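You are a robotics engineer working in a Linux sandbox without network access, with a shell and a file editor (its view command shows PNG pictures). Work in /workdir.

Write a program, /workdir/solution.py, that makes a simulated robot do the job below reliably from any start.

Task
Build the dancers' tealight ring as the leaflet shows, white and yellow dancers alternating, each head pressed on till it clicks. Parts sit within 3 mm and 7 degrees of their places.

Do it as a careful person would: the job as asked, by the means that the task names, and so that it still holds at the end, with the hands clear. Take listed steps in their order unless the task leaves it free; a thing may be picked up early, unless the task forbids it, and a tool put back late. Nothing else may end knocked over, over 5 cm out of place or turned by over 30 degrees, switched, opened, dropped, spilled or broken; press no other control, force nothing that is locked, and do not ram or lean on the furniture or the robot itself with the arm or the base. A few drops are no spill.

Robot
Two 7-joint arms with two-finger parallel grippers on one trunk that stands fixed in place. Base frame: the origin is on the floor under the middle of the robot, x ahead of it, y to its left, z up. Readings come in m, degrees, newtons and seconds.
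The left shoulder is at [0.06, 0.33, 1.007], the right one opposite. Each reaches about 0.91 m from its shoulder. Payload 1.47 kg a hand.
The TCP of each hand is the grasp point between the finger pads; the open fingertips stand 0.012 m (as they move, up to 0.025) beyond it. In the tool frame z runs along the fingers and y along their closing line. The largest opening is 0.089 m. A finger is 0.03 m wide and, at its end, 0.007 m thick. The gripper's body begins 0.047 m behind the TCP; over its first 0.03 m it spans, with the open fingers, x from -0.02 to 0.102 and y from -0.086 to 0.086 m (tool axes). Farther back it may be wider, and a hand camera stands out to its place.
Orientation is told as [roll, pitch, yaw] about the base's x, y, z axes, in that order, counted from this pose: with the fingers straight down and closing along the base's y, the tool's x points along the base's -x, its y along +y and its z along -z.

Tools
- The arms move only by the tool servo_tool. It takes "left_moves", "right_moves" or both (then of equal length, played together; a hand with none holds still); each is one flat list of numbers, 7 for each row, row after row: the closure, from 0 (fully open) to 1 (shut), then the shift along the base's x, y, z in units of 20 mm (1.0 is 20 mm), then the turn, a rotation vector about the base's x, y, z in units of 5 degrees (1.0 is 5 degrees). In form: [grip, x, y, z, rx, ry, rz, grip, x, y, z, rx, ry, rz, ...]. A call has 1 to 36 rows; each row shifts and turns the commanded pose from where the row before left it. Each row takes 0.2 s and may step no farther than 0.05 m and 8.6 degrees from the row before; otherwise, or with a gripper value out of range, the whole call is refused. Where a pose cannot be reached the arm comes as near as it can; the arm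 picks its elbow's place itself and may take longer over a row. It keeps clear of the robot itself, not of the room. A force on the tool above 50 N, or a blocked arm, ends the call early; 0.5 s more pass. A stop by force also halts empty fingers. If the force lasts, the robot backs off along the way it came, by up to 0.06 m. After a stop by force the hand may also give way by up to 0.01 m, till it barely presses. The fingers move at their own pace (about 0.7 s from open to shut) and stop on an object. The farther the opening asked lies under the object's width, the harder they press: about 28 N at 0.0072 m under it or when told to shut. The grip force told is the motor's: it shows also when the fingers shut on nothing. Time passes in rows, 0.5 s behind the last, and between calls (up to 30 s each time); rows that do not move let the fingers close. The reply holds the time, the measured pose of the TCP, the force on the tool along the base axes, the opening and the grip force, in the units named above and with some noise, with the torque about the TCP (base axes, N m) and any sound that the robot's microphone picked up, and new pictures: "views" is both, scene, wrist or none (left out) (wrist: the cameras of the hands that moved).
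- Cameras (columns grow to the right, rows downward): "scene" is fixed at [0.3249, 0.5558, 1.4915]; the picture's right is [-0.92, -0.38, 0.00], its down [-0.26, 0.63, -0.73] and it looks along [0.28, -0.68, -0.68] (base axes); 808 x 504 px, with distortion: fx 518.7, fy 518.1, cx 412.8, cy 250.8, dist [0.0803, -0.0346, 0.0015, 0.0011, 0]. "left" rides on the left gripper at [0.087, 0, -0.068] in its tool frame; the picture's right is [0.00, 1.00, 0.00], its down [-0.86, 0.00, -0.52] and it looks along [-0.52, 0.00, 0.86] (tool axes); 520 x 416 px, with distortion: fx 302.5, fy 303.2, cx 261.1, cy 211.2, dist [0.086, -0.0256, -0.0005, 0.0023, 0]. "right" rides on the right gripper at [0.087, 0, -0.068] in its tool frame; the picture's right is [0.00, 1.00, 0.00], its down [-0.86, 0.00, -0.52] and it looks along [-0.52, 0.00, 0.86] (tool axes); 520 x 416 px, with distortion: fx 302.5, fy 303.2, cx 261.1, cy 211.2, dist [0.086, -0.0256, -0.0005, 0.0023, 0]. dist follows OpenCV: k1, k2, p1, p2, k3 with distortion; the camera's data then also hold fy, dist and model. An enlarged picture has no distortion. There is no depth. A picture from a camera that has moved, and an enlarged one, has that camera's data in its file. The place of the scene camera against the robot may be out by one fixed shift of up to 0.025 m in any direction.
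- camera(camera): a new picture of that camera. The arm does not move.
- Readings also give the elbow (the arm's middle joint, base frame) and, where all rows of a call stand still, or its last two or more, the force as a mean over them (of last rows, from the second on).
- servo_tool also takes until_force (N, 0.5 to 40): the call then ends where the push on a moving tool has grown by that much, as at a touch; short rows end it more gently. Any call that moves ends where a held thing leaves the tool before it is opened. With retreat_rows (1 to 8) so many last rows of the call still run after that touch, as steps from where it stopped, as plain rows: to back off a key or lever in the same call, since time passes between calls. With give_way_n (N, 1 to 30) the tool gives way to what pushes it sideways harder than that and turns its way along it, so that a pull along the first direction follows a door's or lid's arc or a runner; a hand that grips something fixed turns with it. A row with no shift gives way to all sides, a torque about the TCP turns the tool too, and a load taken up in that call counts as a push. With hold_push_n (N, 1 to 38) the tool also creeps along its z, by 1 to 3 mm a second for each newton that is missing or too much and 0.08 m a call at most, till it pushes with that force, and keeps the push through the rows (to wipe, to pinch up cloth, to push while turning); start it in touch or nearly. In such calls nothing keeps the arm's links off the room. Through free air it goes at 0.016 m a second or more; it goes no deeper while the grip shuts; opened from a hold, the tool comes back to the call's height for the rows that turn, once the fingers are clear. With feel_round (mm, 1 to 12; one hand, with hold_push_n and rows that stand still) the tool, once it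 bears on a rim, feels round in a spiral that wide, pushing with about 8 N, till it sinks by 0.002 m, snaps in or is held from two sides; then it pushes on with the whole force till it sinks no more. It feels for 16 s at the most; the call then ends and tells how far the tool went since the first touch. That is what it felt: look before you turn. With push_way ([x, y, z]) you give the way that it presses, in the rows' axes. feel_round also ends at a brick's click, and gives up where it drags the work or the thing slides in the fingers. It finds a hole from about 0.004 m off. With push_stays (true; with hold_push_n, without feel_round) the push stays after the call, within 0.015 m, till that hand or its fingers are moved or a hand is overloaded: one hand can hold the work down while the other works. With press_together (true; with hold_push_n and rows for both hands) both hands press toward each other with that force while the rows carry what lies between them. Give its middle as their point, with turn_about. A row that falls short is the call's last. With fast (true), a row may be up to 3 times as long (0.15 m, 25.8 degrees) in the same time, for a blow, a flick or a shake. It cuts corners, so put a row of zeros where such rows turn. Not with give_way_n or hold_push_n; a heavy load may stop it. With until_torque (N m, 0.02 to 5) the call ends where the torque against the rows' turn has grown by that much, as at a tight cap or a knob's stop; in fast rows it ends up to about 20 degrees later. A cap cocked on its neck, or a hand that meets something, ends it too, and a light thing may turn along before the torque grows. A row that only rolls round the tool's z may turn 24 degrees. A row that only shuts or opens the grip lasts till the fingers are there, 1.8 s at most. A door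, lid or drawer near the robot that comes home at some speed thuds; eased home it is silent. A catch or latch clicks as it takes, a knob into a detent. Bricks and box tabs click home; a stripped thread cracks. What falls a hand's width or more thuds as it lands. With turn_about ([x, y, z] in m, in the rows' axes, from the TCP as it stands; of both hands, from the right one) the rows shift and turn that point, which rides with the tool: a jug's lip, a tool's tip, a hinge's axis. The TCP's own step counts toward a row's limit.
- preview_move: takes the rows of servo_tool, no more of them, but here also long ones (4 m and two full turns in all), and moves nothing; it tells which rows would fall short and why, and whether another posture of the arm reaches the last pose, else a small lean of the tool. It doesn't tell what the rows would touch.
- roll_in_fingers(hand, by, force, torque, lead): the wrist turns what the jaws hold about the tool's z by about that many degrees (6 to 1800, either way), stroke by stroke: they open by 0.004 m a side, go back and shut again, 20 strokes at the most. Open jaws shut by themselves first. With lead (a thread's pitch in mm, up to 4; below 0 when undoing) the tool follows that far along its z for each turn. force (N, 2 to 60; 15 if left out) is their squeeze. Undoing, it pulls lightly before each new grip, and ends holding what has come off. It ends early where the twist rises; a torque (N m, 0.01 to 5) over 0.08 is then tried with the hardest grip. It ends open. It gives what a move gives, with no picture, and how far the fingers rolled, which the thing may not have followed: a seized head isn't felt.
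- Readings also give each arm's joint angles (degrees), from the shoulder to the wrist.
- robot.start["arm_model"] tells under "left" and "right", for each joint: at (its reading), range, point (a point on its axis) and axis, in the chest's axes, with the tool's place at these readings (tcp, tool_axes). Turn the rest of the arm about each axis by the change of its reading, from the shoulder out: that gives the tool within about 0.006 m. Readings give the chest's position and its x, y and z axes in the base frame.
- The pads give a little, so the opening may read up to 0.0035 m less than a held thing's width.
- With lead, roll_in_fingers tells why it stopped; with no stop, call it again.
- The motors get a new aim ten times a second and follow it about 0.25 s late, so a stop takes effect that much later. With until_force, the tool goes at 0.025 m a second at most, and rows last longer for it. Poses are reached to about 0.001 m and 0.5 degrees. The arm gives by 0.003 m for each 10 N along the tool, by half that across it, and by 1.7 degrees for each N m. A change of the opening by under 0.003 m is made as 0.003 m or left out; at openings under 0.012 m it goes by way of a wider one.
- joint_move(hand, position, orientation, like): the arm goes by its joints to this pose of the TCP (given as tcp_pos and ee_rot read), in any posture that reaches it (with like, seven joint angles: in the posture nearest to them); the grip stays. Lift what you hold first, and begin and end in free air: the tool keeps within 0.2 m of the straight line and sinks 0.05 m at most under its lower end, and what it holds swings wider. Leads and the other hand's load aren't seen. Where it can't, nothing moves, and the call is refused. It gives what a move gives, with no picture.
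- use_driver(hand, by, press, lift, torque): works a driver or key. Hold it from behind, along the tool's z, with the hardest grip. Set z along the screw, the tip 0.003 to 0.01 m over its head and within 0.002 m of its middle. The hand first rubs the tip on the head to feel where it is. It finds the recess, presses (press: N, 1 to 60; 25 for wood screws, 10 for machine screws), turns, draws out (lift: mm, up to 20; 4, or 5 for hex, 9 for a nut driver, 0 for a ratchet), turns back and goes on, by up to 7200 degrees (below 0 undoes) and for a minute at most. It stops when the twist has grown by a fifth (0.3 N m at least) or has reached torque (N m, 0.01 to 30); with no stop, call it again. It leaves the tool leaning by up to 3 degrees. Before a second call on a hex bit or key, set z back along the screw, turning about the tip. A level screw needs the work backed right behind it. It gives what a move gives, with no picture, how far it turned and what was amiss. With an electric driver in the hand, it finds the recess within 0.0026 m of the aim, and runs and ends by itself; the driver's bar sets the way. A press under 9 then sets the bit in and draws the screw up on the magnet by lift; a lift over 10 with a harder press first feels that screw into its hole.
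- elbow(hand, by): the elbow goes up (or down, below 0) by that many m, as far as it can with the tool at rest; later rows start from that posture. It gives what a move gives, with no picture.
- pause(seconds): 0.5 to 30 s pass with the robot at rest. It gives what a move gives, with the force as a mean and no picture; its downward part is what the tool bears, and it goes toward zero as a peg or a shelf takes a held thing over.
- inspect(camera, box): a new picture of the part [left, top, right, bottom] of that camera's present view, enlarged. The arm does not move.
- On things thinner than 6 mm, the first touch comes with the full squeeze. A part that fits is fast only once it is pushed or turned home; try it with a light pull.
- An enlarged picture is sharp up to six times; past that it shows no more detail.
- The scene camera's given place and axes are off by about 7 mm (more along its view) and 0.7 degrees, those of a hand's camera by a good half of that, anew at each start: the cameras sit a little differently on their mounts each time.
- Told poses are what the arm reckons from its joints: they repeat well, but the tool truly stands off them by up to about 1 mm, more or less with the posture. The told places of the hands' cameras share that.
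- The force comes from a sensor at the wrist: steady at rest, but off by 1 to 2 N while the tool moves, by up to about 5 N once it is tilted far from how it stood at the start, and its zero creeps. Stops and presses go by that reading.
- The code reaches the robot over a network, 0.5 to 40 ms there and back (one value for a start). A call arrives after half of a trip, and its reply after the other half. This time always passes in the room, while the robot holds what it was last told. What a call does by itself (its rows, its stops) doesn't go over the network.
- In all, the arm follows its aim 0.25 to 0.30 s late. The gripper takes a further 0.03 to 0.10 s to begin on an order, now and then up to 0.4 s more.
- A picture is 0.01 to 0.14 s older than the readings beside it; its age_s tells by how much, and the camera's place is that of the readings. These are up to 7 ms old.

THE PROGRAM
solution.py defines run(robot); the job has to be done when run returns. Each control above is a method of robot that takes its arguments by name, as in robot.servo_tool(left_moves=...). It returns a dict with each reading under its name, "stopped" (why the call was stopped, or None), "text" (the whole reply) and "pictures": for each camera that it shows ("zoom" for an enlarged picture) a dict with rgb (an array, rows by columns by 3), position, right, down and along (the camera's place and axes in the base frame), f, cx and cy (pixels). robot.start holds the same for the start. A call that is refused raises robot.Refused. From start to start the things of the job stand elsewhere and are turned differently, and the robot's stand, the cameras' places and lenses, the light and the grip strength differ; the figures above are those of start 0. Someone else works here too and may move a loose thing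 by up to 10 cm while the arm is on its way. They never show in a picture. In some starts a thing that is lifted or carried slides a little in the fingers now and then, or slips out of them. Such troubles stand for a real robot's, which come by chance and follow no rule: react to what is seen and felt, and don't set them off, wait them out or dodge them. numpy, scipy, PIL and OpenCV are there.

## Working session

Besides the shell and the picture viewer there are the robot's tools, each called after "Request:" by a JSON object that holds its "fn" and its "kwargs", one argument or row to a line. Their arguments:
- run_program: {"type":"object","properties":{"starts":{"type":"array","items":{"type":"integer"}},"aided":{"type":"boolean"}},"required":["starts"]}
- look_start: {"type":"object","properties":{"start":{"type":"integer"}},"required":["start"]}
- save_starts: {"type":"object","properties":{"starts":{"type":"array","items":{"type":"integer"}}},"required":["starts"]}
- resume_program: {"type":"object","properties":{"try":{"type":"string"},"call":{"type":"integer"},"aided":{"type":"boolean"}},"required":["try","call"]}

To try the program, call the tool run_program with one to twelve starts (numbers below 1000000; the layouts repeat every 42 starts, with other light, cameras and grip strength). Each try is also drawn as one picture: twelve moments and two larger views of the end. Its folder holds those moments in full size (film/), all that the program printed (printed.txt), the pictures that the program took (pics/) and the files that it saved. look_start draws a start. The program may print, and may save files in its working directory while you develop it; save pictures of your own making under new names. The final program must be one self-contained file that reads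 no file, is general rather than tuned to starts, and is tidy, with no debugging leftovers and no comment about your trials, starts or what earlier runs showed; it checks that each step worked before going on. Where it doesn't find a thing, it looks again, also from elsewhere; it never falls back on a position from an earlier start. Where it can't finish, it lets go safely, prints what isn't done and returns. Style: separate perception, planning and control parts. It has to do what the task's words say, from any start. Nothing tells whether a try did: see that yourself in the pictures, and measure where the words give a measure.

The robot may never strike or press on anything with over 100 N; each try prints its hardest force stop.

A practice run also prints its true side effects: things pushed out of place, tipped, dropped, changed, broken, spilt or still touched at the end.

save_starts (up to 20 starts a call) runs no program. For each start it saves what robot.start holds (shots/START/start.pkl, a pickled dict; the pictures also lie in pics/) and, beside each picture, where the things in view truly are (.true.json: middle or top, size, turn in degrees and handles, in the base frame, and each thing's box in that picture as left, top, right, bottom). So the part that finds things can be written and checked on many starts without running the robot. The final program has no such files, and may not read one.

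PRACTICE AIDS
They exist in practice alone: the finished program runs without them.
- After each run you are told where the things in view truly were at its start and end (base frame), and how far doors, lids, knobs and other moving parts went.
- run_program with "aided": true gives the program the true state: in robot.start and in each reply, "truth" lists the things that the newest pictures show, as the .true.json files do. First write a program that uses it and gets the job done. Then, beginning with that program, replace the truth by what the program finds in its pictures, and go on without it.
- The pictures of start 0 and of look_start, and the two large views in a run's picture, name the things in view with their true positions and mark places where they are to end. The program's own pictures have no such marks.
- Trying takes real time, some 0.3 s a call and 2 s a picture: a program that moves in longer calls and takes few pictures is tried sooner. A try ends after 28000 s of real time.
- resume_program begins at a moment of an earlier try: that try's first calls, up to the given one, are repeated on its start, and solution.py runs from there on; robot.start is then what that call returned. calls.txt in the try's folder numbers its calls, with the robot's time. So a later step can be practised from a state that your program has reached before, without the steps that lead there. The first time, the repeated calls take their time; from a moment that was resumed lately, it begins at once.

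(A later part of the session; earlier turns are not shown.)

```bash
cd /workdir && sed -n 1,330p src/f_*.py
```

```text
# ======================================================================================
# Planning: postures, free space, viewpoints, grips and places to put things.
# ======================================================================================

Stand = collections.namedtuple("Stand", "pose angles")
Grip = collections.namedtuple("Grip", "tool width cost")
Approach = collections.namedtuple("Approach", "part tool hover cost")
Transfer = collections.namedtuple("Transfer", "arm grip opening pick put cost")


class Kinematics:
    """One arm's joints. Postures keep the elbow up, where it stays away from the wall."""

    FREE = [0, 1, 3, 4, 5, 6]
    SPARE_REACH, SPARE_ANGLE = 8 * MM, 8
    HOUSING = 0.058

    def __init__(self, start, hand):
        model = start["arm_model"][hand]
        chest = Pose(start["chest position"], np.array(start["chest axes"]).T)
        self.rest, self.limits = np.array(model["at"]), np.array(model["range"])
        self.points = chest.to_world(model["point"])
        self.axes = unit(np.array(model["axis"]) @ chest.rot.T)
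        self.tool = chest @ Pose(model["tcp"], np.array(model["tool_axes"]).T)
        self.shoulder, elbow, wrist = self.points[[1, 3, 5]]
        self.span = np.linalg.norm(elbow - self.shoulder) + np.linalg.norm(wrist - elbow)
        offset = self.tool.to_local(wrist)
        self.wrist_back, self.wrist_aside = -offset[2], np.hypot(*offset[:2])

    def chain(self, angles):
        """The tool's pose and each joint's point and axis."""
        rot, pos = np.eye(3), np.zeros(3)
        points, axes = np.empty((2, 7, 3))
        for k, change in enumerate(np.radians(angles - self.rest)):
            points[k], axes[k] = rot @ self.points[k] + pos, rot @ self.axes[k]
            rot = rot @ spin(self.axes[k] * change)
            pos = points[k] - rot @ self.points[k]
        return Pose(pos, rot) @ self.tool, points, axes

    def links(self, angles):
        """The middles of balls that cover the arm; the elbow's housing stands out sideways."""
        _, points, axes = self.chain(angles)
        housing, points = points[3] - self.HOUSING * axes[3], points[[1, 3, 5, 6]]
        return np.vstack([housing, points[1:], dotted(points[:-1], points[1:], 0.06)[0]])

    def reach_left(self, pose):
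        shoulder = pose.to_local(self.shoulder)
        return self.span - np.hypot(np.hypot(*shoulder[:2]) - self.wrist_aside,
                                    shoulder[2] + self.wrist_back)

    def solve(self, pose):
        """The joint angles for a pose, or None."""
        if self.reach_left(pose) < self.SPARE_REACH:
            return None
        sense = np.sign(self.axes[0, 2])
        outward = bearing(pose.pos - self.wrist_back * pose.axis - self.shoulder)
        roll = wrap(outward - bearing(swing_onto(pose.axis, -UP) @ pose.rot[:, 0]))
        lean = np.degrees(np.arctan2(pose.axis @ heading(outward), -pose.axis[2]))
        angles = np.array([sense * outward, 10, 0, 100, 0, 70 - lean, sense * roll])
        for _ in range(30):
            tool, points, axes = self.chain(angles)
            miss = np.append(pose.pos - tool.pos, 0.3 * np.radians(turn_between(tool.rot, pose.rot)))
            if np.abs(miss).max() < 1e-4:
                angles[6] = wrap(angles[6])
                inside = np.abs(angles - self.limits.mean(axis=1)) < np.ptp(self.limits, axis=1) / 2 \
                    - self.SPARE_ANGLE
                return angles if inside.all() and abs(angles[4]) < 100 else None
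            slopes = np.vstack([np.cross(axes, tool.pos - points).T, 0.3 * axes.T])[:, self.FREE]
            step = np.linalg.solve(slopes.T @ slopes + 1e-5 * np.eye(6), slopes.T @ miss)
            angles[self.FREE] += np.degrees(step * min(1, 0.4 / np.abs(step).max()))
        return None


class Space:
    """A map of how high things stand, widened by several margins."""

    MARGINS = np.array([2, 4, 8, 12, 18]) * MM
    AMPLE = 2
    LINK_SIDE, LINK_BELOW = 0.085, 0.065

    def __init__(self, table, things, least_height=0.0):
        heights = np.maximum(table.ground, np.float32(least_height))
        for thing in things:
            cloud = thing.cloud
            np.maximum.at(heights, map_cells(cloud), cloud[:, 2].astype(np.float32))

        def widened(margin):
            return cv2.dilate(heights, np.ones((2 * round(margin / CELL) + 1,) * 2, np.uint8))

        self.heights = np.array([widened(margin) for margin in self.MARGINS])
        self.for_links = widened(self.LINK_SIDE)

    def room(self, tool, opening):
        """How well a hand clears everything: from AMPLE down to 0, or -1 if it touches."""
        points, bulky = hand_points(round(opening, 3))
        points = tool.to_world(points)
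        rows, columns = map_cells(points)
        for level in range(self.AMPLE, -1, -1):
            if (points[:, 2] > self.heights[level + 2 * bulky, rows, columns] + 1.2 * MM).all():
                return level
        return -1

    def clears(self, points):
        return bool((points[:, 2] > self.heights[self.AMPLE][map_cells(points)]).all())

    def clears_links(self, links):
        return bool((links[:, 2] - self.LINK_BELOW > self.for_links[map_cells(links)]).all())


class Airway:
    """Where an arm may swing about freely: above all loose things, off leaflet, wall and robot."""

    SIGHT = turn(Y_AXIS, 9) @ CAMERA.axis

    def __init__(self, arm, space, other_links, opening, load=None):
        self.kinematics, self.space, self.other_links = arm.kinematics, space, other_links
        self.now, self.home, self.opening = arm.angles, arm.home.angles, opening
        self.load = np.empty((0, 3)) if load is None else load.cloud[::7]

    def allows(self, tool, angles, level=Space.AMPLE):
        links = self.kinematics.links(angles)
        gaps = np.linalg.norm(np.vstack([links, tool.pos])[:, None] - self.other_links, axis=2)
        return (self.space.room(tool, self.opening) >= level and self.space.clears_links(links)
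                and self.space.clears(tool.to_world(self.load)) and gaps.min() > 0.19)

    def stand(self, tool):
        """The tool's pose with its posture, if the arm may be there."""
        angles = self.kinematics.solve(tool)
        return Stand(tool, angles) if angles is not None and self.allows(tool, angles) else None

    def is_open(self, start, end):
        count = int(np.abs(end - start)[:6].max() / 2.5 + abs(end - start)[6] / 12) + 3
        return all(self.allows(self.kinematics.chain(angles)[0], angles, level=1)
                   for angles in np.linspace(start, end, count)[1:-1])

    def route(self, goal):
        """Stands that lead to the goal; the arm draws up toward its rest as far as need be."""
        folding = np.array([0, 1, 1, 1, 1, 1, 0])
        for share in (0, 0.12, 0.3, 0.6, 1):
            first, last = (angles + share * folding * (self.home - angles)
                           for angles in (self.now, goal.angles))
            for stops in ([(first + last) / 2], [first, last]) if share else ([],):
                way = [self.now, *stops, goal.angles]
                if all(self.is_open(a, b) for a, b in zip(way, way[1:])):
                    return [Stand(self.kinematics.chain(stop)[0], stop) for stop in stops] + [goal]
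        raise Trouble("there is no free way for the arm")

    def lift(self, tool):
        """How far the hand must rise for itself and its load to be well above all loose things."""
        points = np.vstack([hand_points(round(self.opening, 3))[0], self.load])
        return CLUTTER + 14 * MM - tool.to_world(points)[:, 2].min()

    def hover(self, tool):
        """A stand above a working pose, drawn in a little if the arm is too short."""
        above = tool.shifted(UP * max(self.lift(tool), 0.01))
        inward = unit(at_height(self.kinematics.shoulder - tool.pos, 0))
        stands = (self.stand(above.shifted(inward * pull * MM)) for pull in (0, 10, 20, 30))
        return next((stand for stand in stands if stand), None)

    def aimed(self, point, rots, distance):
        """The first stand, of the hand turned in these ways, that has a point in clear view."""
        stands = (self.stand(Pose(point - rot @ (CAMERA.pos + self.SIGHT * distance), rot))
                  for rot in rots)
        return next((stand for stand in stands if stand), None)

    def viewpoint(self, point, way, distance):
        """A stand from which the camera sees a point from the given direction."""
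        rot = swing_onto(FINGERS_DOWN @ self.SIGHT, -way) @ FINGERS_DOWN
        rots = sorted((turn(way, roll) @ rot for roll in range(0, 360, 20)), key=lambda rot: rot[2, 2])
        return self.aimed(point, [rot for rot in rots if rot[2, 2] < -0.45], distance)

    def effort(self, stand, after=None):
        change = stand.angles - (after.angles if after else self.now)
        return float(np.abs(change * (1, 1, 1, 1, 1, 0.7, 0.3)).max())


def level_tool(side, pitch):
    """The hand pointing down with its camera to one side, then pitched to raise the camera."""
    return turn(UP, side - 180) @ turn(Y_AXIS, pitch) @ FINGERS_DOWN


def edge_grips():
    """Ways to hold a dancer by its edges; if it lies, with the fingers' foremost corners."""
    elbow, elbow_height = Dancer.ELBOWS
    result = []
    for pitch in (0, 15, -15):
        rot = level_tool(90, pitch)
        on_pads = UP * (fingertips(2 * elbow) - 1.5 * MM)
        result.append(Grip(Pose(UP * (elbow_height - 6 * MM) - rot @ on_pads, rot), 2 * elbow, 30))
    for (rank, (half, height)), short, pitch, sense in itertools.product(
            enumerate((Dancer.ELBOWS, Dancer.FOOT)), (1.6, 3.2), (30, 40, 50, 60, 75, 90, 110, 130), (1, -1)):
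        rot = level_tool(90, sense * pitch)
        points, bulky = hand_points(round(2 * half, 3))
        points, toward = points[~bulky] @ rot.T, np.sign(rot[1, 2])
        depths = toward * points[:, 1]
        corner = points[depths > depths.max() - 4 * MM, 2].mean()
        pos = UP * (height - corner) + Y_AXIS * toward * (Dancer.THICKNESS / 2 - short * MM - depths.max())
        result.append(Grip(Pose(pos, rot), 2 * half, 15 + 30 * rank + 10 * short + 0.3 * abs(pitch - 60)))
    return result


def ball_grips():
    """Ways to hold a lying head by its ends or aslant, which serve only to move it."""
    width, result = HEAD.width + MM, []
    for side, (pitch, aside) in itertools.product((45, 90, 135, 225, 270, 315), ((0, 0), (30, 4), (45, 6))):
        rot = turn(Y_AXIS, 90) @ level_tool(side, pitch)
        on_pads = np.array([-aside * MM, 0, fingertips(width) - 4 * MM])
        result.append(Grip(Pose(HEAD.middle - rot @ on_pads, rot), width, 60 + side % 90 + aside))
    return result


@functools.lru_cache(maxsize=None)
def grips(shape):
    """Ways to hold a part across its axis or by its faces, the surest first.

    Each names a point on the axis, how far behind the fingertips it lies on the pads and its
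    cost, then how far off their middle, and the hand's pitch. The disc is held between rim and recess.
    """
    if shape is DISC:
        width = 61 * MM
        return [Grip(Pose((0, 49 * MM, 10.5 * MM + fingertips(width)), FINGERS_DOWN), width, 0)]
    width = Dancer.THICKNESS if isinstance(shape, Dancer) else shape.width
    spots, asides, pitches = {
        HEAD: ([(9.5, 6.5, 0), (9.5, 4, 10), (7, 4, 20), (12, 4, 30)], (0, 5, 8), (0, 15, 30, 45, 55, 60, 65)),
        HOLDER: ([(18, 6, 0), (12, 6, 10)], (0, 6), (0, 15, 30, 45, 55, 65, 90)),
        TEALIGHT: ([(20, 5, 0), (14, 6, 10)], (0, 6), (0, 15, 30, 45, 55, 65, 90)),
        TUBE: ([(60, 14, 0), (45, 14, 10), (55, 6, 40)], (0,), (0, 15, 30, 45, 55, 65, 90)),
    }.get(shape, ([(66, 9, 0), (71, 5, 40)], (0,), (0, 12, 24, 45, 60, 80, 100, 120)))
    asides, pitches = ({sign * size for size in sizes for sign in (1, -1)} for sizes in (asides, pitches))
    result = edge_grips() if isinstance(shape, Dancer) else []
    for (height, depth, cost), aside, pitch in itertools.product(spots, asides, pitches):
        rot = level_tool(180, pitch)
        on_pads = np.array([aside * MM, 0, fingertips(width) - depth * MM])
        result.append(Grip(Pose(UP * height * MM - rot @ on_pads, rot), width,
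                           cost + 2 * abs(aside) + 0.1 * abs(pitch)))
    if isinstance(shape, Round):
        result += [grip._replace(tool=grip.tool.turned(turn(X_AXIS, 180), shape.middle)) for grip in result]
    return sorted(result + (ball_grips() if shape is HEAD else []), key=lambda grip: grip.cost)


def touches():
    """Ways to bear on a point with the shut fingertips."""
    result = []
    for pitch in (0, 15, -15, 30, -30, 45):
        rot = level_tool(180, pitch)
        points = hand_points(0.0)[0] @ rot.T
        lowest = points[points[:, 2] < points[:, 2].min() + 0.1 * MM].mean(axis=0)
        result.append(Grip(Pose(-lowest, rot), 0.0, 0))
    return result


def depth_in_hand(shape, grip, back):
    """How far the hand must draw back, in a direction of the part's frame, to be clear of it."""
    hand = grip.tool.to_world(hand_points(round(grip.width, 3))[0])
    return (shape.cloud @ back).max() - (hand @ back).min() + 2 * MM


def alike_poses(shape, pose):
    """The poses in which a part looks and fits the same."""
    if isinstance(shape, Dancer):
        return [pose, pose @ Pose(rot=turn(UP, 180))]
    level = np.cross(pose.axis, UP)
    start = bearing(level @ pose.rot) + 90 if np.linalg.norm(level) > 0.05 else 0
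    return [pose @ Pose(rot=turn(UP, start + yaw)) for yaw in range(0, 360, 15)]


def is_handy(tool):
    """Whether a hand points down, by 22 degrees at least, with its fingers about level."""
    return tool.rot[2, 2] < -0.375 and abs(tool.rot[2, 1]) < 0.4


def best_approach(airway, space, parts, grip, gap):
    """The easiest way to have the hand, with this grip, at one of the part's rated poses."""
    kinematics, rated = airway.kinematics, []
    for part, extra in parts:
        tool = part @ grip.tool
        if not is_handy(tool) or kinematics.reach_left(tool) < kinematics.SPARE_REACH:
            continue
        tilt, reach = angle_between(tool.axis, -UP), kinematics.reach_left(tool)
        room = space.room(tool, grip.width + 2 * gap)
        if room >= 0 and space.room(tool, grip.width) >= 0:
            roll = abs(wrap(bearing(tool.pos - kinematics.shoulder) - bearing(tool.rot[:, 0])))
            cost = (extra + 0.6 * tilt + 15 * (Space.AMPLE - room) + max(0, 0.03 - reach) / MM
                    + 0.03 * roll + 0.5 * max(0, roll - 140) + 40 * abs(tool.rot[2, 1]))
            cost += 20 * max(0, -tool.pos[1] * np.sign(kinematics.shoulder[1]))
            rated.append((cost, len(rated), part, tool))
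    for cost, _, part, tool in sorted(rated)[:12]:
        angles = kinematics.solve(tool)
        if angles is None or not space.clears_links(kinematics.links(angles)):
            continue
        hover = airway.hover(tool)
        if hover and np.abs(hover.angles - angles).max() < 45:
            return Approach(part, tool, hover, cost)
    return None


def elbow_room(shape):
    """How far from the disc's middle a loose part must lie for the hand to get at it."""
    return DISC.width / 2 + shape.width / 2 + 16 * MM


def crowds(part, centres, margin=16 * MM):
    """Whether a loose part is too near a disc at any of these places; racked dancers never are."""
    gaps = np.linalg.norm((part.cloud[:, None] - np.array(centres))[..., :2], axis=-1)
    margin *= 3 if isinstance(part.shape, Dancer) else 1
    return bool(gaps.min() < DISC.width / 2 + margin) and not is_racked(part)


class Planner:
    """Chooses arms, viewpoints, grips and places for the scene as it is known."""

    GAPS, RELEASE = (10 * MM, 5 * MM, 3 * MM), 5 * MM

    def __init__(self, scene, arms):
        self.scene, self.arms = scene, arms
        self.sky = Space(scene.table, [scene.leaflet] if scene.leaflet else [], CLUTTER)
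        self.dice, self.restlessness = np.random.default_rng(0), 0

    def whim(self):
        """A chance cost, raised after failures so that other ways get tried."""
        return self.restlessness * self.dice.random()

    def space(self, *but):
        return Space(self.scene.table, self.scene.things(*but))

    def airway(self, arm, opening=WIDEST, load=None):
        other = next(other for other in self.arms if other is not arm)
        resting = np.vstack([other.kinematics.links(other.home.angles),
```

```bash
cd /workdir && sed -n 331,621p src/f_*.py; cat src/g_*.py
```

```text
                             other.home.pose.to_world([np.zeros(3), CAMERA.pos])])
        return Airway(arm, self.sky, resting, opening, load)

    def present_airway(self, arm):
        return self.airway(arm, arm.opening, arm.held and arm.held.part)

    def arms_for(self, point):
        return sorted(self.arms, key=lambda arm: apart(arm.kinematics.shoulder, point))

    def all_round(self, arm, point, distances=(0.22, 0.28, 0.34)):
        """Stands that show a point with the hand turned every way, from near and far."""
        airway, stands = self.present_airway(arm), []
        outward = bearing(point - arm.kinematics.shoulder)
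        for k, roll in enumerate((-150, -90, -30, 30, 90, 150)):
            pitches = ((0, 15, 30, 45, 60), (45, 30, 60, 15, 0))[k % 2]
            choices = (airway.aimed(point, [turn(heading(outward - 90), lean) @ level_tool(outward + roll, pitch)
                                            for pitch in pitches], distance)
                       for lean in (0, 20, 35) for distance in distances[::(1, -1, 1)[k % 3]])
            stands.append(next((stand for stand in choices if stand), None))
        return [stand for stand in stands if stand]

    def lookouts(self, arm, thing, sides, distance, slant, clear=True):
        """The stands, by side, that show a thing; if clear, with nothing in front of its middle."""
        airway, space, stands = self.present_airway(arm), self.space(thing), {}
        for side in sides:
            way = np.sin(np.radians(slant)) * heading(side) + np.cos(np.radians(slant)) * UP
            if not clear or space.clears(thing.middle + way * np.arange(0.02, distance, 4 * MM)[:, None]):
                stands[side] = airway.viewpoint(thing.middle, way, distance)
        return {side: stand for side, stand in stands.items() if stand}

    def two_lookouts(self, thing, distances=(0.23, 0.30)):
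        """An arm and two stands that show a thing from sides about square to each other."""
        sides = np.arange(0, 360, 30)
        if isinstance(thing.shape, Dancer) and thing.lean < 45:
            sides = bearing(thing.pose.rot[:, 0]) + np.arange(45, 360, 90)
        best, (near, far) = None, distances
        for distance, slant, clear in ((near, 38, True), (far, 38, True), (far, 20, True), (far, 20, False)):
            for arm in self.arms_for(thing.middle) if clear or not best else ():
                airway = self.present_airway(arm)
                stands = self.lookouts(arm, thing, sides, distance, slant, clear)
                for a, b in itertools.permutations(stands, 2):
                    skew = abs(abs(wrap(a - b)) - 90)
                    effort = airway.effort(stands[a]) + airway.effort(stands[b], after=stands[a])
                    cost = 10 * skew + effort + 300 * (38 - slant) / 18 + 4 * self.whim()
                    if best is None or cost < best[0]:
                        best = cost, arm, [stands[a], stands[b]]
                if best and best[0] < 300:
                    return best[1:]
        if best is None:
            raise Trouble(f"the {thing.shape.name} cannot be seen from near")
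        return best[1:]

    def end_lookouts(self, head):
        """An arm and a stand for each end of a lying head that can be seen squarely."""
        result = []
        for outward in (head.pose.axis, -head.pose.axis):
            sides = bearing(outward) + np.array([0, 20, -20])
            choices = ((arm, stand) for slant in (55, 42) for arm in self.arms_for(head.middle)
                       for stand in self.lookouts(arm, head, sides, 0.23, slant).values())
            result += itertools.islice(choices, 1)
        return result

    def onto_seat(self, seat):
        """Rated poses at a seat; the tealight is let go a little before it is home.

        A dancer must be held by its faces, as it swings between the fingers when held by its edges.
        """
        poses = alike_poses(seat.shape, self.scene.at_seat(seat).pose)
        lifts = (6, 9, 12) if seat.shape is TEALIGHT else (0,)
        targets = [(pose.shifted(UP * lift * MM), 4 * lift + self.whim())
                   for pose in poses for lift in lifts]
        return lambda grip: [] if seat in SLOTS and grip.width > 2 * Dancer.THICKNESS else targets

    def onto_table(self, shape, rots, spots):
        """Rated poses on free spots, raised as far as the fingers need to clear the table."""
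        def targets(grip):
            result = []
            for rot in rots:
                if not is_handy(Pose(rot=rot) @ grip.tool):
                    continue
                pose = shape.resting(rot)
                lowest = (pose @ grip.tool).to_world(hand_points(round(grip.width, 3))[0])[:, 2].min()
                lift = max(0, 1.5 * MM - lowest)
                if lift < 8 * MM:
                    result += [(pose.shifted(spot + UP * lift), 8 * lift / MM + 3 * rank + self.whim())
                               for rank, spot in enumerate(spots)]
            return result
        return targets

    def onto_free_spots(self, part, kept_clear, seat=None):
        """Sets of targets on the table, the most useful first.

        These are upright ones from which a seat can be served, any upright ones, and lying
        ones from which the part can be stood up.
        """
        shape, space, spots = part.shape, self.space(part), self.free_spots(part, kept_clear)
        rots = [turn(UP, yaw) for yaw in range(0, 360, 30)]
        if seat:
            yield self.onto_table(shape, rots, [spot for spot in spots if self.transfer(
                Thing(shape, Pose(spot)), self.onto_seat(seat), space)])
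        upright = self.onto_table(shape, rots, spots)
        yield upright
        ways = sorted(range(-150, 181, 30), key=lambda way: abs(way) + self.whim())
        for way, spot, lying in itertools.product(ways, spots, shape.lying()):
            rot = turn(UP, way + 180) @ lying
            if self.transfer(Thing(shape, shape.resting(rot).shifted(spot)), upright, space):
                yield self.onto_table(shape, [rot, rot @ turn(UP, 180)], [spot])

    def taking(self, arm, shape, grip, starts, space, gap):
        airway = self.airway(arm, grip.width + 2 * gap, Thing(shape, grip.tool.inverse()))
        return best_approach(airway, space, starts, grip, gap)

    def placing(self, arm, shape, grip, targets, space):
        return self.taking(arm, shape, grip, targets(grip), space, self.RELEASE)

    def transfer(self, part, targets, space=None):
        """The easiest way for either arm to carry a part to one of the targets, or None."""
        space, best = space or self.space(part), None
        starts = [(pose, self.whim()) for pose in alike_poses(part.shape, part.pose)]
        fitting = [grip for grip in grips(part.shape)
                   if all(any(is_handy(pose @ grip.tool) for pose, _ in poses)
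                          for poses in (starts, targets(grip)))]
        for gap in self.GAPS:
            for grip, arm in itertools.product(fitting, self.arms_for(part.middle)):
                bound = best.cost - grip.cost if best else np.inf
                if bound <= 0:
                    break
                pick = self.taking(arm, part.shape, grip, starts, space, gap)
                put = pick and pick.cost < bound and self.placing(arm, part.shape, grip, targets, space)
                if put and pick.cost + put.cost < bound:
                    best = Transfer(arm, grip, grip.width + 2 * gap, pick, put,
                                    grip.cost + pick.cost + put.cost)
            if best:
                return best
        return None

    def can_take(self, part, space):
        starts = [(pose, 0) for pose in alike_poses(part.shape, part.pose)]
        return any(self.taking(arm, part.shape, grip, starts, space, self.GAPS[-1])
                   for grip in grips(part.shape) for arm in self.arms)

    def hindrances(self, part):
        """The movable things round a part, each with its seat if it has one.

        First come those whose going would free the part, loose before seated, then the nearest.
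        Nothing is to be taken out of the ring in vain.
        """
        scene, rated = self.scene, []
        seats = [seat for seat in scene.filled if (seat in SLOTS or seat.shape is TUBE)
                 and all(other.base is not seat for other in scene.filled)]
        cleared = self.space(part, *seats, *scene.loose)
        if not (self.can_take(part, cleared) or self.dragging(part, cleared)):
            seats = []
        for other, seat in [*((other, None) for other in scene.loose if other is not part),
                            *((scene.at_seat(seat), seat) for seat in seats)]:
            gap = apart(other.middle, part.middle)
            if gap < 0.13:
                frees = self.can_take(part, self.space(part, seat or other))
                rated.append((gap + 0.05 * bool(seat) - frees, len(rated), other, seat))
        return [entry[2:] for entry in sorted(rated)]

    def slides(self, part, space):
        """Where a fallen dancer would lie flat after a straight slide; near and open places first."""
        shape, normal, cloud, rated = part.shape, part.pose.rot[:, 1], part.cloud[::4], []
        flat = shape.resting(swing_onto(normal, np.copysign(UP, normal[2])) @ part.pose.rot)

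        def snags(shift):
            return np.mean(space.heights[0][map_cells(cloud + shift)] > cloud[:, 2] + 3 * MM)

        for way in range(0, 360, 10):
            for shift in heading(way) * np.arange(0.01, 0.2, 0.01)[:, None]:
                pose = flat.shifted(at_height(part.middle + shift, 0))
                cells = map_cells(pose.to_world(shape.cloud[::4]))
                if snags(shift) > snags(0) + 0.06 or not self.scene.table.inland[cells].min() > 0.02:
                    break
                under = space.heights[:, cells[0], cells[1]]
                floor = under[0].max()
                if np.mean(under[0] > floor - MM) > 0.7 and floor < cloud[:, 2].min() + 3 * MM:
                    cost = np.linalg.norm(shift) + 0.015 * np.sum(under.max(axis=1) > floor + MM)
                    rated.append(Thing(shape, pose.shifted(UP * floor), -cost - MM * self.whim()))
        return distinct(rated, 30, 0.02)

    def dragging(self, part, space):
        """A way to draw a fallen dancer, under the shut fingertips, to where a hand can take it."""
        if not isinstance(part.shape, Dancer) or part.lean < 45:
            return None
        cloud, poses = part.cloud, []
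        for rank, height in enumerate((38 * MM, 66 * MM, 10 * MM)):
            spot = part.pose.to_world(UP * height)
            top = cloud[np.linalg.norm((cloud - spot)[:, :2], axis=1) < 14 * MM, 2].max()
            poses += [(Pose(at_height(spot, top), turn(UP, yaw)), 20 * rank + self.whim())
                      for yaw in range(0, 360, 15)]
        for end in self.slides(part, space):
            shift = end.middle - part.middle
            way = np.linspace(0, shift, int(np.linalg.norm(shift) / 0.015) + 2)
            for grip in touches() if self.can_take(end, space) else ():
                clear = [(pose, cost) for pose, cost in poses
                         if all(space.room(pose.shifted(step) @ grip.tool, 0.0) >= 0 for step in way)]
                for arm in self.arms_for(part.middle):
                    airway = self.airway(arm, 0.03)
                    start = best_approach(airway, space, clear, grip, 0)
                    if start and best_approach(airway, space, [(start.part.shifted(shift), 0)], grip, 0):
                        return arm, start, end
        return None

    def aside(self, part, kept_clear, seat=None):
        """A way to carry a part to a free spot, or None."""
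        space = self.space(part)
        if not self.can_take(part, space):
            return None
        transfers = (self.transfer(part, targets, space)
                     for targets in self.onto_free_spots(part, kept_clear, seat))
        return next((transfer for transfer in transfers if transfer), None)

    def shifting(self, place):
        """A way to carry the disc to a place without turning it."""
        disc, (grip,), gap = self.scene.disc, grips(DISC), 8.5 * MM
        space, choices = self.space(disc), []
        for arm, pose, flip in itertools.product(self.arms, alike_poses(DISC, disc.pose), (0, 180)):
            held = grip._replace(tool=grip.tool @ Pose(rot=turn(UP, flip)))
            airway = self.airway(arm, grip.width + 2 * gap)
            pick = best_approach(airway, space, [(pose, 0)], held, gap)
            put = pick and best_approach(airway, space, [(Pose(place, pose.rot), 0)], held, gap)
            if put:
                choices.append(Transfer(arm, held, grip.width + 2 * gap, pick, put, pick.cost + put.cost))
        if not choices:
            raise Trouble("no hand can move the disc")
        return min(choices, key=lambda transfer: transfer.cost)

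    def pressing(self, seat):
        """An arm and its approach for bearing straight down on a head with the shut fingertips."""
        head, space, choices = self.scene.at_seat(seat), self.space(), []
        grip = Grip(Pose(UP * (HEAD.height + 4 * MM + fingertips(0)), FINGERS_DOWN), 0, 0)
        for arm in self.arms:
            poses = [(pose, 0.1 * np.linalg.norm(turn_between(arm.pose.rot, pose.rot @ FINGERS_DOWN))
                      + 30 * apart(arm.pose.pos, pose.pos) + self.whim())
                     for pose in alike_poses(HEAD, head.pose)]
            approach = best_approach(self.airway(arm, 0.03), space, poses, grip, 0)
            if approach:
                choices.append((approach.cost, len(choices), arm, approach))
        if not choices:
            raise Trouble("no hand reaches a head to press it on")
        return min(choices)[2:]

    def free_spots(self, part, kept_clear):
        """Level places with room for a part: the best few for either arm and for both."""
        table, radius = self.scene.table, max(part.shape.width, part.shape.height) / 2

        def distances(point):
            return np.linalg.norm((MAP - point)[..., :2], axis=-1)

        window = np.ones((2 * int((radius + 14 * MM) / CELL) + 1,) * 2, np.uint8)
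        level = cv2.morphologyEx(table.ground, cv2.MORPH_GRADIENT, window) < MM
        inland, gap = table.inland, depths(self.space(part).heights[0] < MAT + 2 * MM) - radius
        good = level & (table.ground < MAT + MM) & (inland > 0.06) & (gap > 0.02)
        for point in kept_clear:
            good &= distances(point) > elbow_room(part.shape) + 0.03
        cost = 0.2 * distances(part.middle) + 3 * np.maximum(0, 0.07 - gap) + np.maximum(0, 0.12 - inland)
        strains = [2 * np.maximum(0, abs(distances(arm.kinematics.shoulder) - 0.5) - 0.08)
                   for arm in self.arms]
        spots = []
        for strain in (*strains, sum(strains)):
            spots += distinct([Thing(part.shape, Pose(point + UP * z), -price) for point, z, price
                               in zip(*(field[good][::7] for field in (MAP, table.ground, cost + strain)))],
                              2, 0.06)
        return [spot.pose.pos for spot in distinct(spots, 6, 0.03)]

    def disc_place(self):
        """Where the disc should stand so that the hands reach all its slots."""
        table, disc = self.scene.table, self.scene.disc

        slots = np.array([disc.pose.rot @ slot.pose.pos for slot in SLOTS])

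        def spare(points, arm):
            far = np.linalg.norm((points[..., None, :] + slots - arm.shoulder)[..., :2], axis=-1).max(axis=-1)
            return arm.span + arm.wrist_aside - far

        def strain(points):
            left, right = (spare(points, arm.kinematics) for arm in self.arms)
            return 10 * np.maximum(0, 0.04 - left) + 2 * np.maximum(0, 0.02 - right)

        if strain(disc.middle) < 0.1:
            return disc.pose.pos
        points = MAP[depths(table.top & (table.ground < TABLE + MM)) > DISC.width / 2 + 10 * MM][::7]
        points = np.vstack([points + UP * TABLE, disc.pose.pos])
        moved = np.linalg.norm(points - disc.pose.pos, axis=1)
        cost = strain(points) + 0.3 * moved + 0.05 * (moved > MM)
        for part in self.scene.loose:
            gap = np.linalg.norm((points - part.middle)[:, :2], axis=1) - elbow_room(part.shape)
            cost += (gap < 0) * (10 if isinstance(part.shape, Dancer) else 0.04)
        return points[cost.argmin()]


# ======================================================================================
# Control: one arm's moves, its grip and its camera.
# ======================================================================================

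class Arm:
    ROW_SHIFT, ROW_TURN = 0.02, 5.0
    HOMES = {"left": (0.27, 0.50, 1.13), "right": (0.48, -0.325, 1.13)}

    def __init__(self, robot, hand):
        self.robot, self.hand = robot, hand
        self.kinematics = Kinematics(robot.start, hand)
        home = Pose(self.HOMES[hand], level_tool(0, 0))
        self.home = Stand(home, self.kinematics.solve(home))
        self.eye = Eye()
        self.closure = 0.0
        self.held = None
        self.clicks = 0
        self.note(robot.start)
        self.lens = self.view(robot.start["pictures"][hand])

    def note(self, reply):
        rot = Rotation.from_euler("xyz", reply[f"{self.hand}_ee_rot"], degrees=True).as_matrix()
        self.pose = Pose(reply[f"{self.hand}_tcp_pos"], rot @ FINGERS_DOWN)
        self.angles = np.array(reply[f"{self.hand}_joint angles"], float)
        self.opening = float(np.clip(reply[f"{self.hand}_gripper_width"], 0, WIDEST))
        self.clicks += "snap" in str(reply.get("heard"))
        self.stop = reply.get("stopped") or ""

    def call(self, control, **arguments):
        try:
            reply = getattr(self.robot, control)(**arguments)
        except self.robot.Refused as refusal:
            raise Refusal(f"the robot refused a move: {refusal}") from refusal
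        self.note(reply)
        if self.held and ("left the tool" in self.stop or self.opening < self.held.width - 5 * MM):
            shape, self.held = self.held.part.shape, None
            raise Trouble(f"the {shape.name} slipped out of the fingers", shape)
        if "its limit" in self.stop or "blocked" in self.stop:
            raise Trouble(f"the {self.hand} hand met something")
        return reply

    def rows(self, count, shift=np.zeros(3), twist=np.zeros(3), rest=0, **options):
        row = [self.closure, *(shift / count / self.ROW_SHIFT), *(twist / count / self.ROW_TURN)]
        moves = [float(number) for number in row] * count + [self.closure, 0, 0, 0, 0, 0, 0] * rest
        self.call("servo_tool", views="none", **{f"{self.hand}_moves": moves}, **options)

    def line(self, goal, touch=None, pace=0.025):
        """Moves straight to a pose; tells whether a touch of that many newtons came first."""
        shift, twist = goal.pos - self.pose.pos, turn_between(self.pose.rot, goal.rot)
        count = int(min(35, max(np.linalg.norm(shift) / pace, np.linalg.norm(twist) / 6) + 1))
        self.rows(count, shift, twist, rest=1, **({"until_force": touch} if touch else {}))
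        return bool(self.stop)

    def misses(self, goal):
        return (float(np.linalg.norm(goal.pos - self.pose.pos)),
                float(np.linalg.norm(turn_between(self.pose.rot, goal.rot))))

    def move(self, goal, guarded=False, within=2.5 * MM):
        """Moves straight to a pose through what should be free air."""
        for _ in range(3):
            touched = self.line(goal, touch=8 if guarded else None)
            shift, twist = self.misses(goal)
            if shift < (3 * MM if touched else within) and twist < 1:
                return
            if touched:
                raise Trouble(f"the {self.hand} hand met something")
        if shift > 4 * MM or twist > 2:
            raise Trouble(f"the {self.hand} arm fell short")

    def swing(self, stand, halvings=3):
        """Goes to a stand by the joints; if the robot finds no way, by halves or by straight pieces."""
        angles = Rotation.from_matrix(stand.pose.rot @ FINGERS_DOWN).as_euler("xyz", degrees=True)
        try:
            self.call("joint_move", hand=self.hand, position=stand.pose.pos.tolist(),
                      orientation=angles.tolist(), like=stand.angles.tolist())
        except Refusal:
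            if not halvings:
                return self.move(stand.pose, within=6 * MM)
            halfway = (self.angles + stand.angles) / 2
            for stop in (Stand(self.kinematics.chain(halfway)[0], halfway), stand):
                self.swing(stop, halvings - 1)
        if self.misses(stand.pose)[0] > 0.01:
            raise Trouble(f"the {self.hand} arm fell short")

    def press(self, force, seconds, **options):
        """Bears down with a force, following whatever gives way."""
        self.rows(int(round(seconds / 0.2)), hold_push_n=force, push_way=[0, 0, -1], **options)

    def press_till_click(self):
        """Bears down ever harder and then eases off; tells whether a click was heard.

        The arm gives sideways under the push, which is made up for on the way.
        """
        spot, offset, clicks = self.pose.pos, np.zeros(3), self.clicks
        for force in (4, 10, 15, 19, 23, 27):
            drift = at_height(spot - self.pose.pos, 0)
            self.press(force, 1.0, shift=drift)
            offset = offset + drift
            if self.clicks > clicks:
                break
        self.press(1, 1.2, shift=-offset)
        self.line(self.pose.shifted(UP * 0.015), pace=5 * MM)
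        return self.clicks > clicks

    def wipe(self, shift):
        """Bears lightly on what is below and goes sideways, slowly enough to follow it down a step."""
        pieces = int(np.linalg.norm(shift) / 0.012) + 1
        self.press(5, 1.6)
        for _ in range(pieces):
            self.press(5, 1.6, shift=shift / pieces)
        self.line(self.pose.shifted(UP * 0.015), pace=5 * MM)

    def lower_and_open(self):
        """Lets go of a part once it bears on whatever is below it."""
        if self.held:
            drop = self.load().cloud[:, 2].min() - TABLE
            self.line(self.pose.shifted(-UP * drop), touch=3)
        self.open_to(self.opening + 0.012)

    def open_to(self, opening):
        self.held = None
        closure = float(np.clip(1 - opening / WIDEST, 0, 1))
        if abs(closure - self.closure) > 0.01:
            self.closure = closure
            self.rows(2)

    def shut(self):
        self.closure = 1.0
        self.rows(2)

    def view(self, picture):
        return View(picture, self.eye, self.pose, self.opening)

    def look(self, point=None, size=None):
        """A picture; given a point and a size, one enlarged to show about that much round it."""
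        if point is not None:
            lens = self.lens.from_hand(self.pose)
            whole = np.array(lens.free.shape[::-1])
            half = whole / 2 * max(size * lens.scale(point) / whole[1], 1 / 5)
            if half[0] < 0.4 * whole[0]:
                centre = np.clip(lens.project(point), half, whole - half)
                box = np.rint([centre - half, centre + half]).astype(int).ravel().tolist()
                return self.view(self.robot.inspect(camera=self.hand, box=box)["pictures"]["zoom"])
        return self.view(self.robot.camera(camera=self.hand)["pictures"][self.hand])

    def load(self):
        """The held part in the base frame."""
        return Thing(self.held.part.shape, self.pose @ self.held.part.pose)

    def grip(self):
        return Grip(self.held.part.pose.inverse(), self.held.width, 0)


Held = collections.namedtuple("Held", "part width")
```

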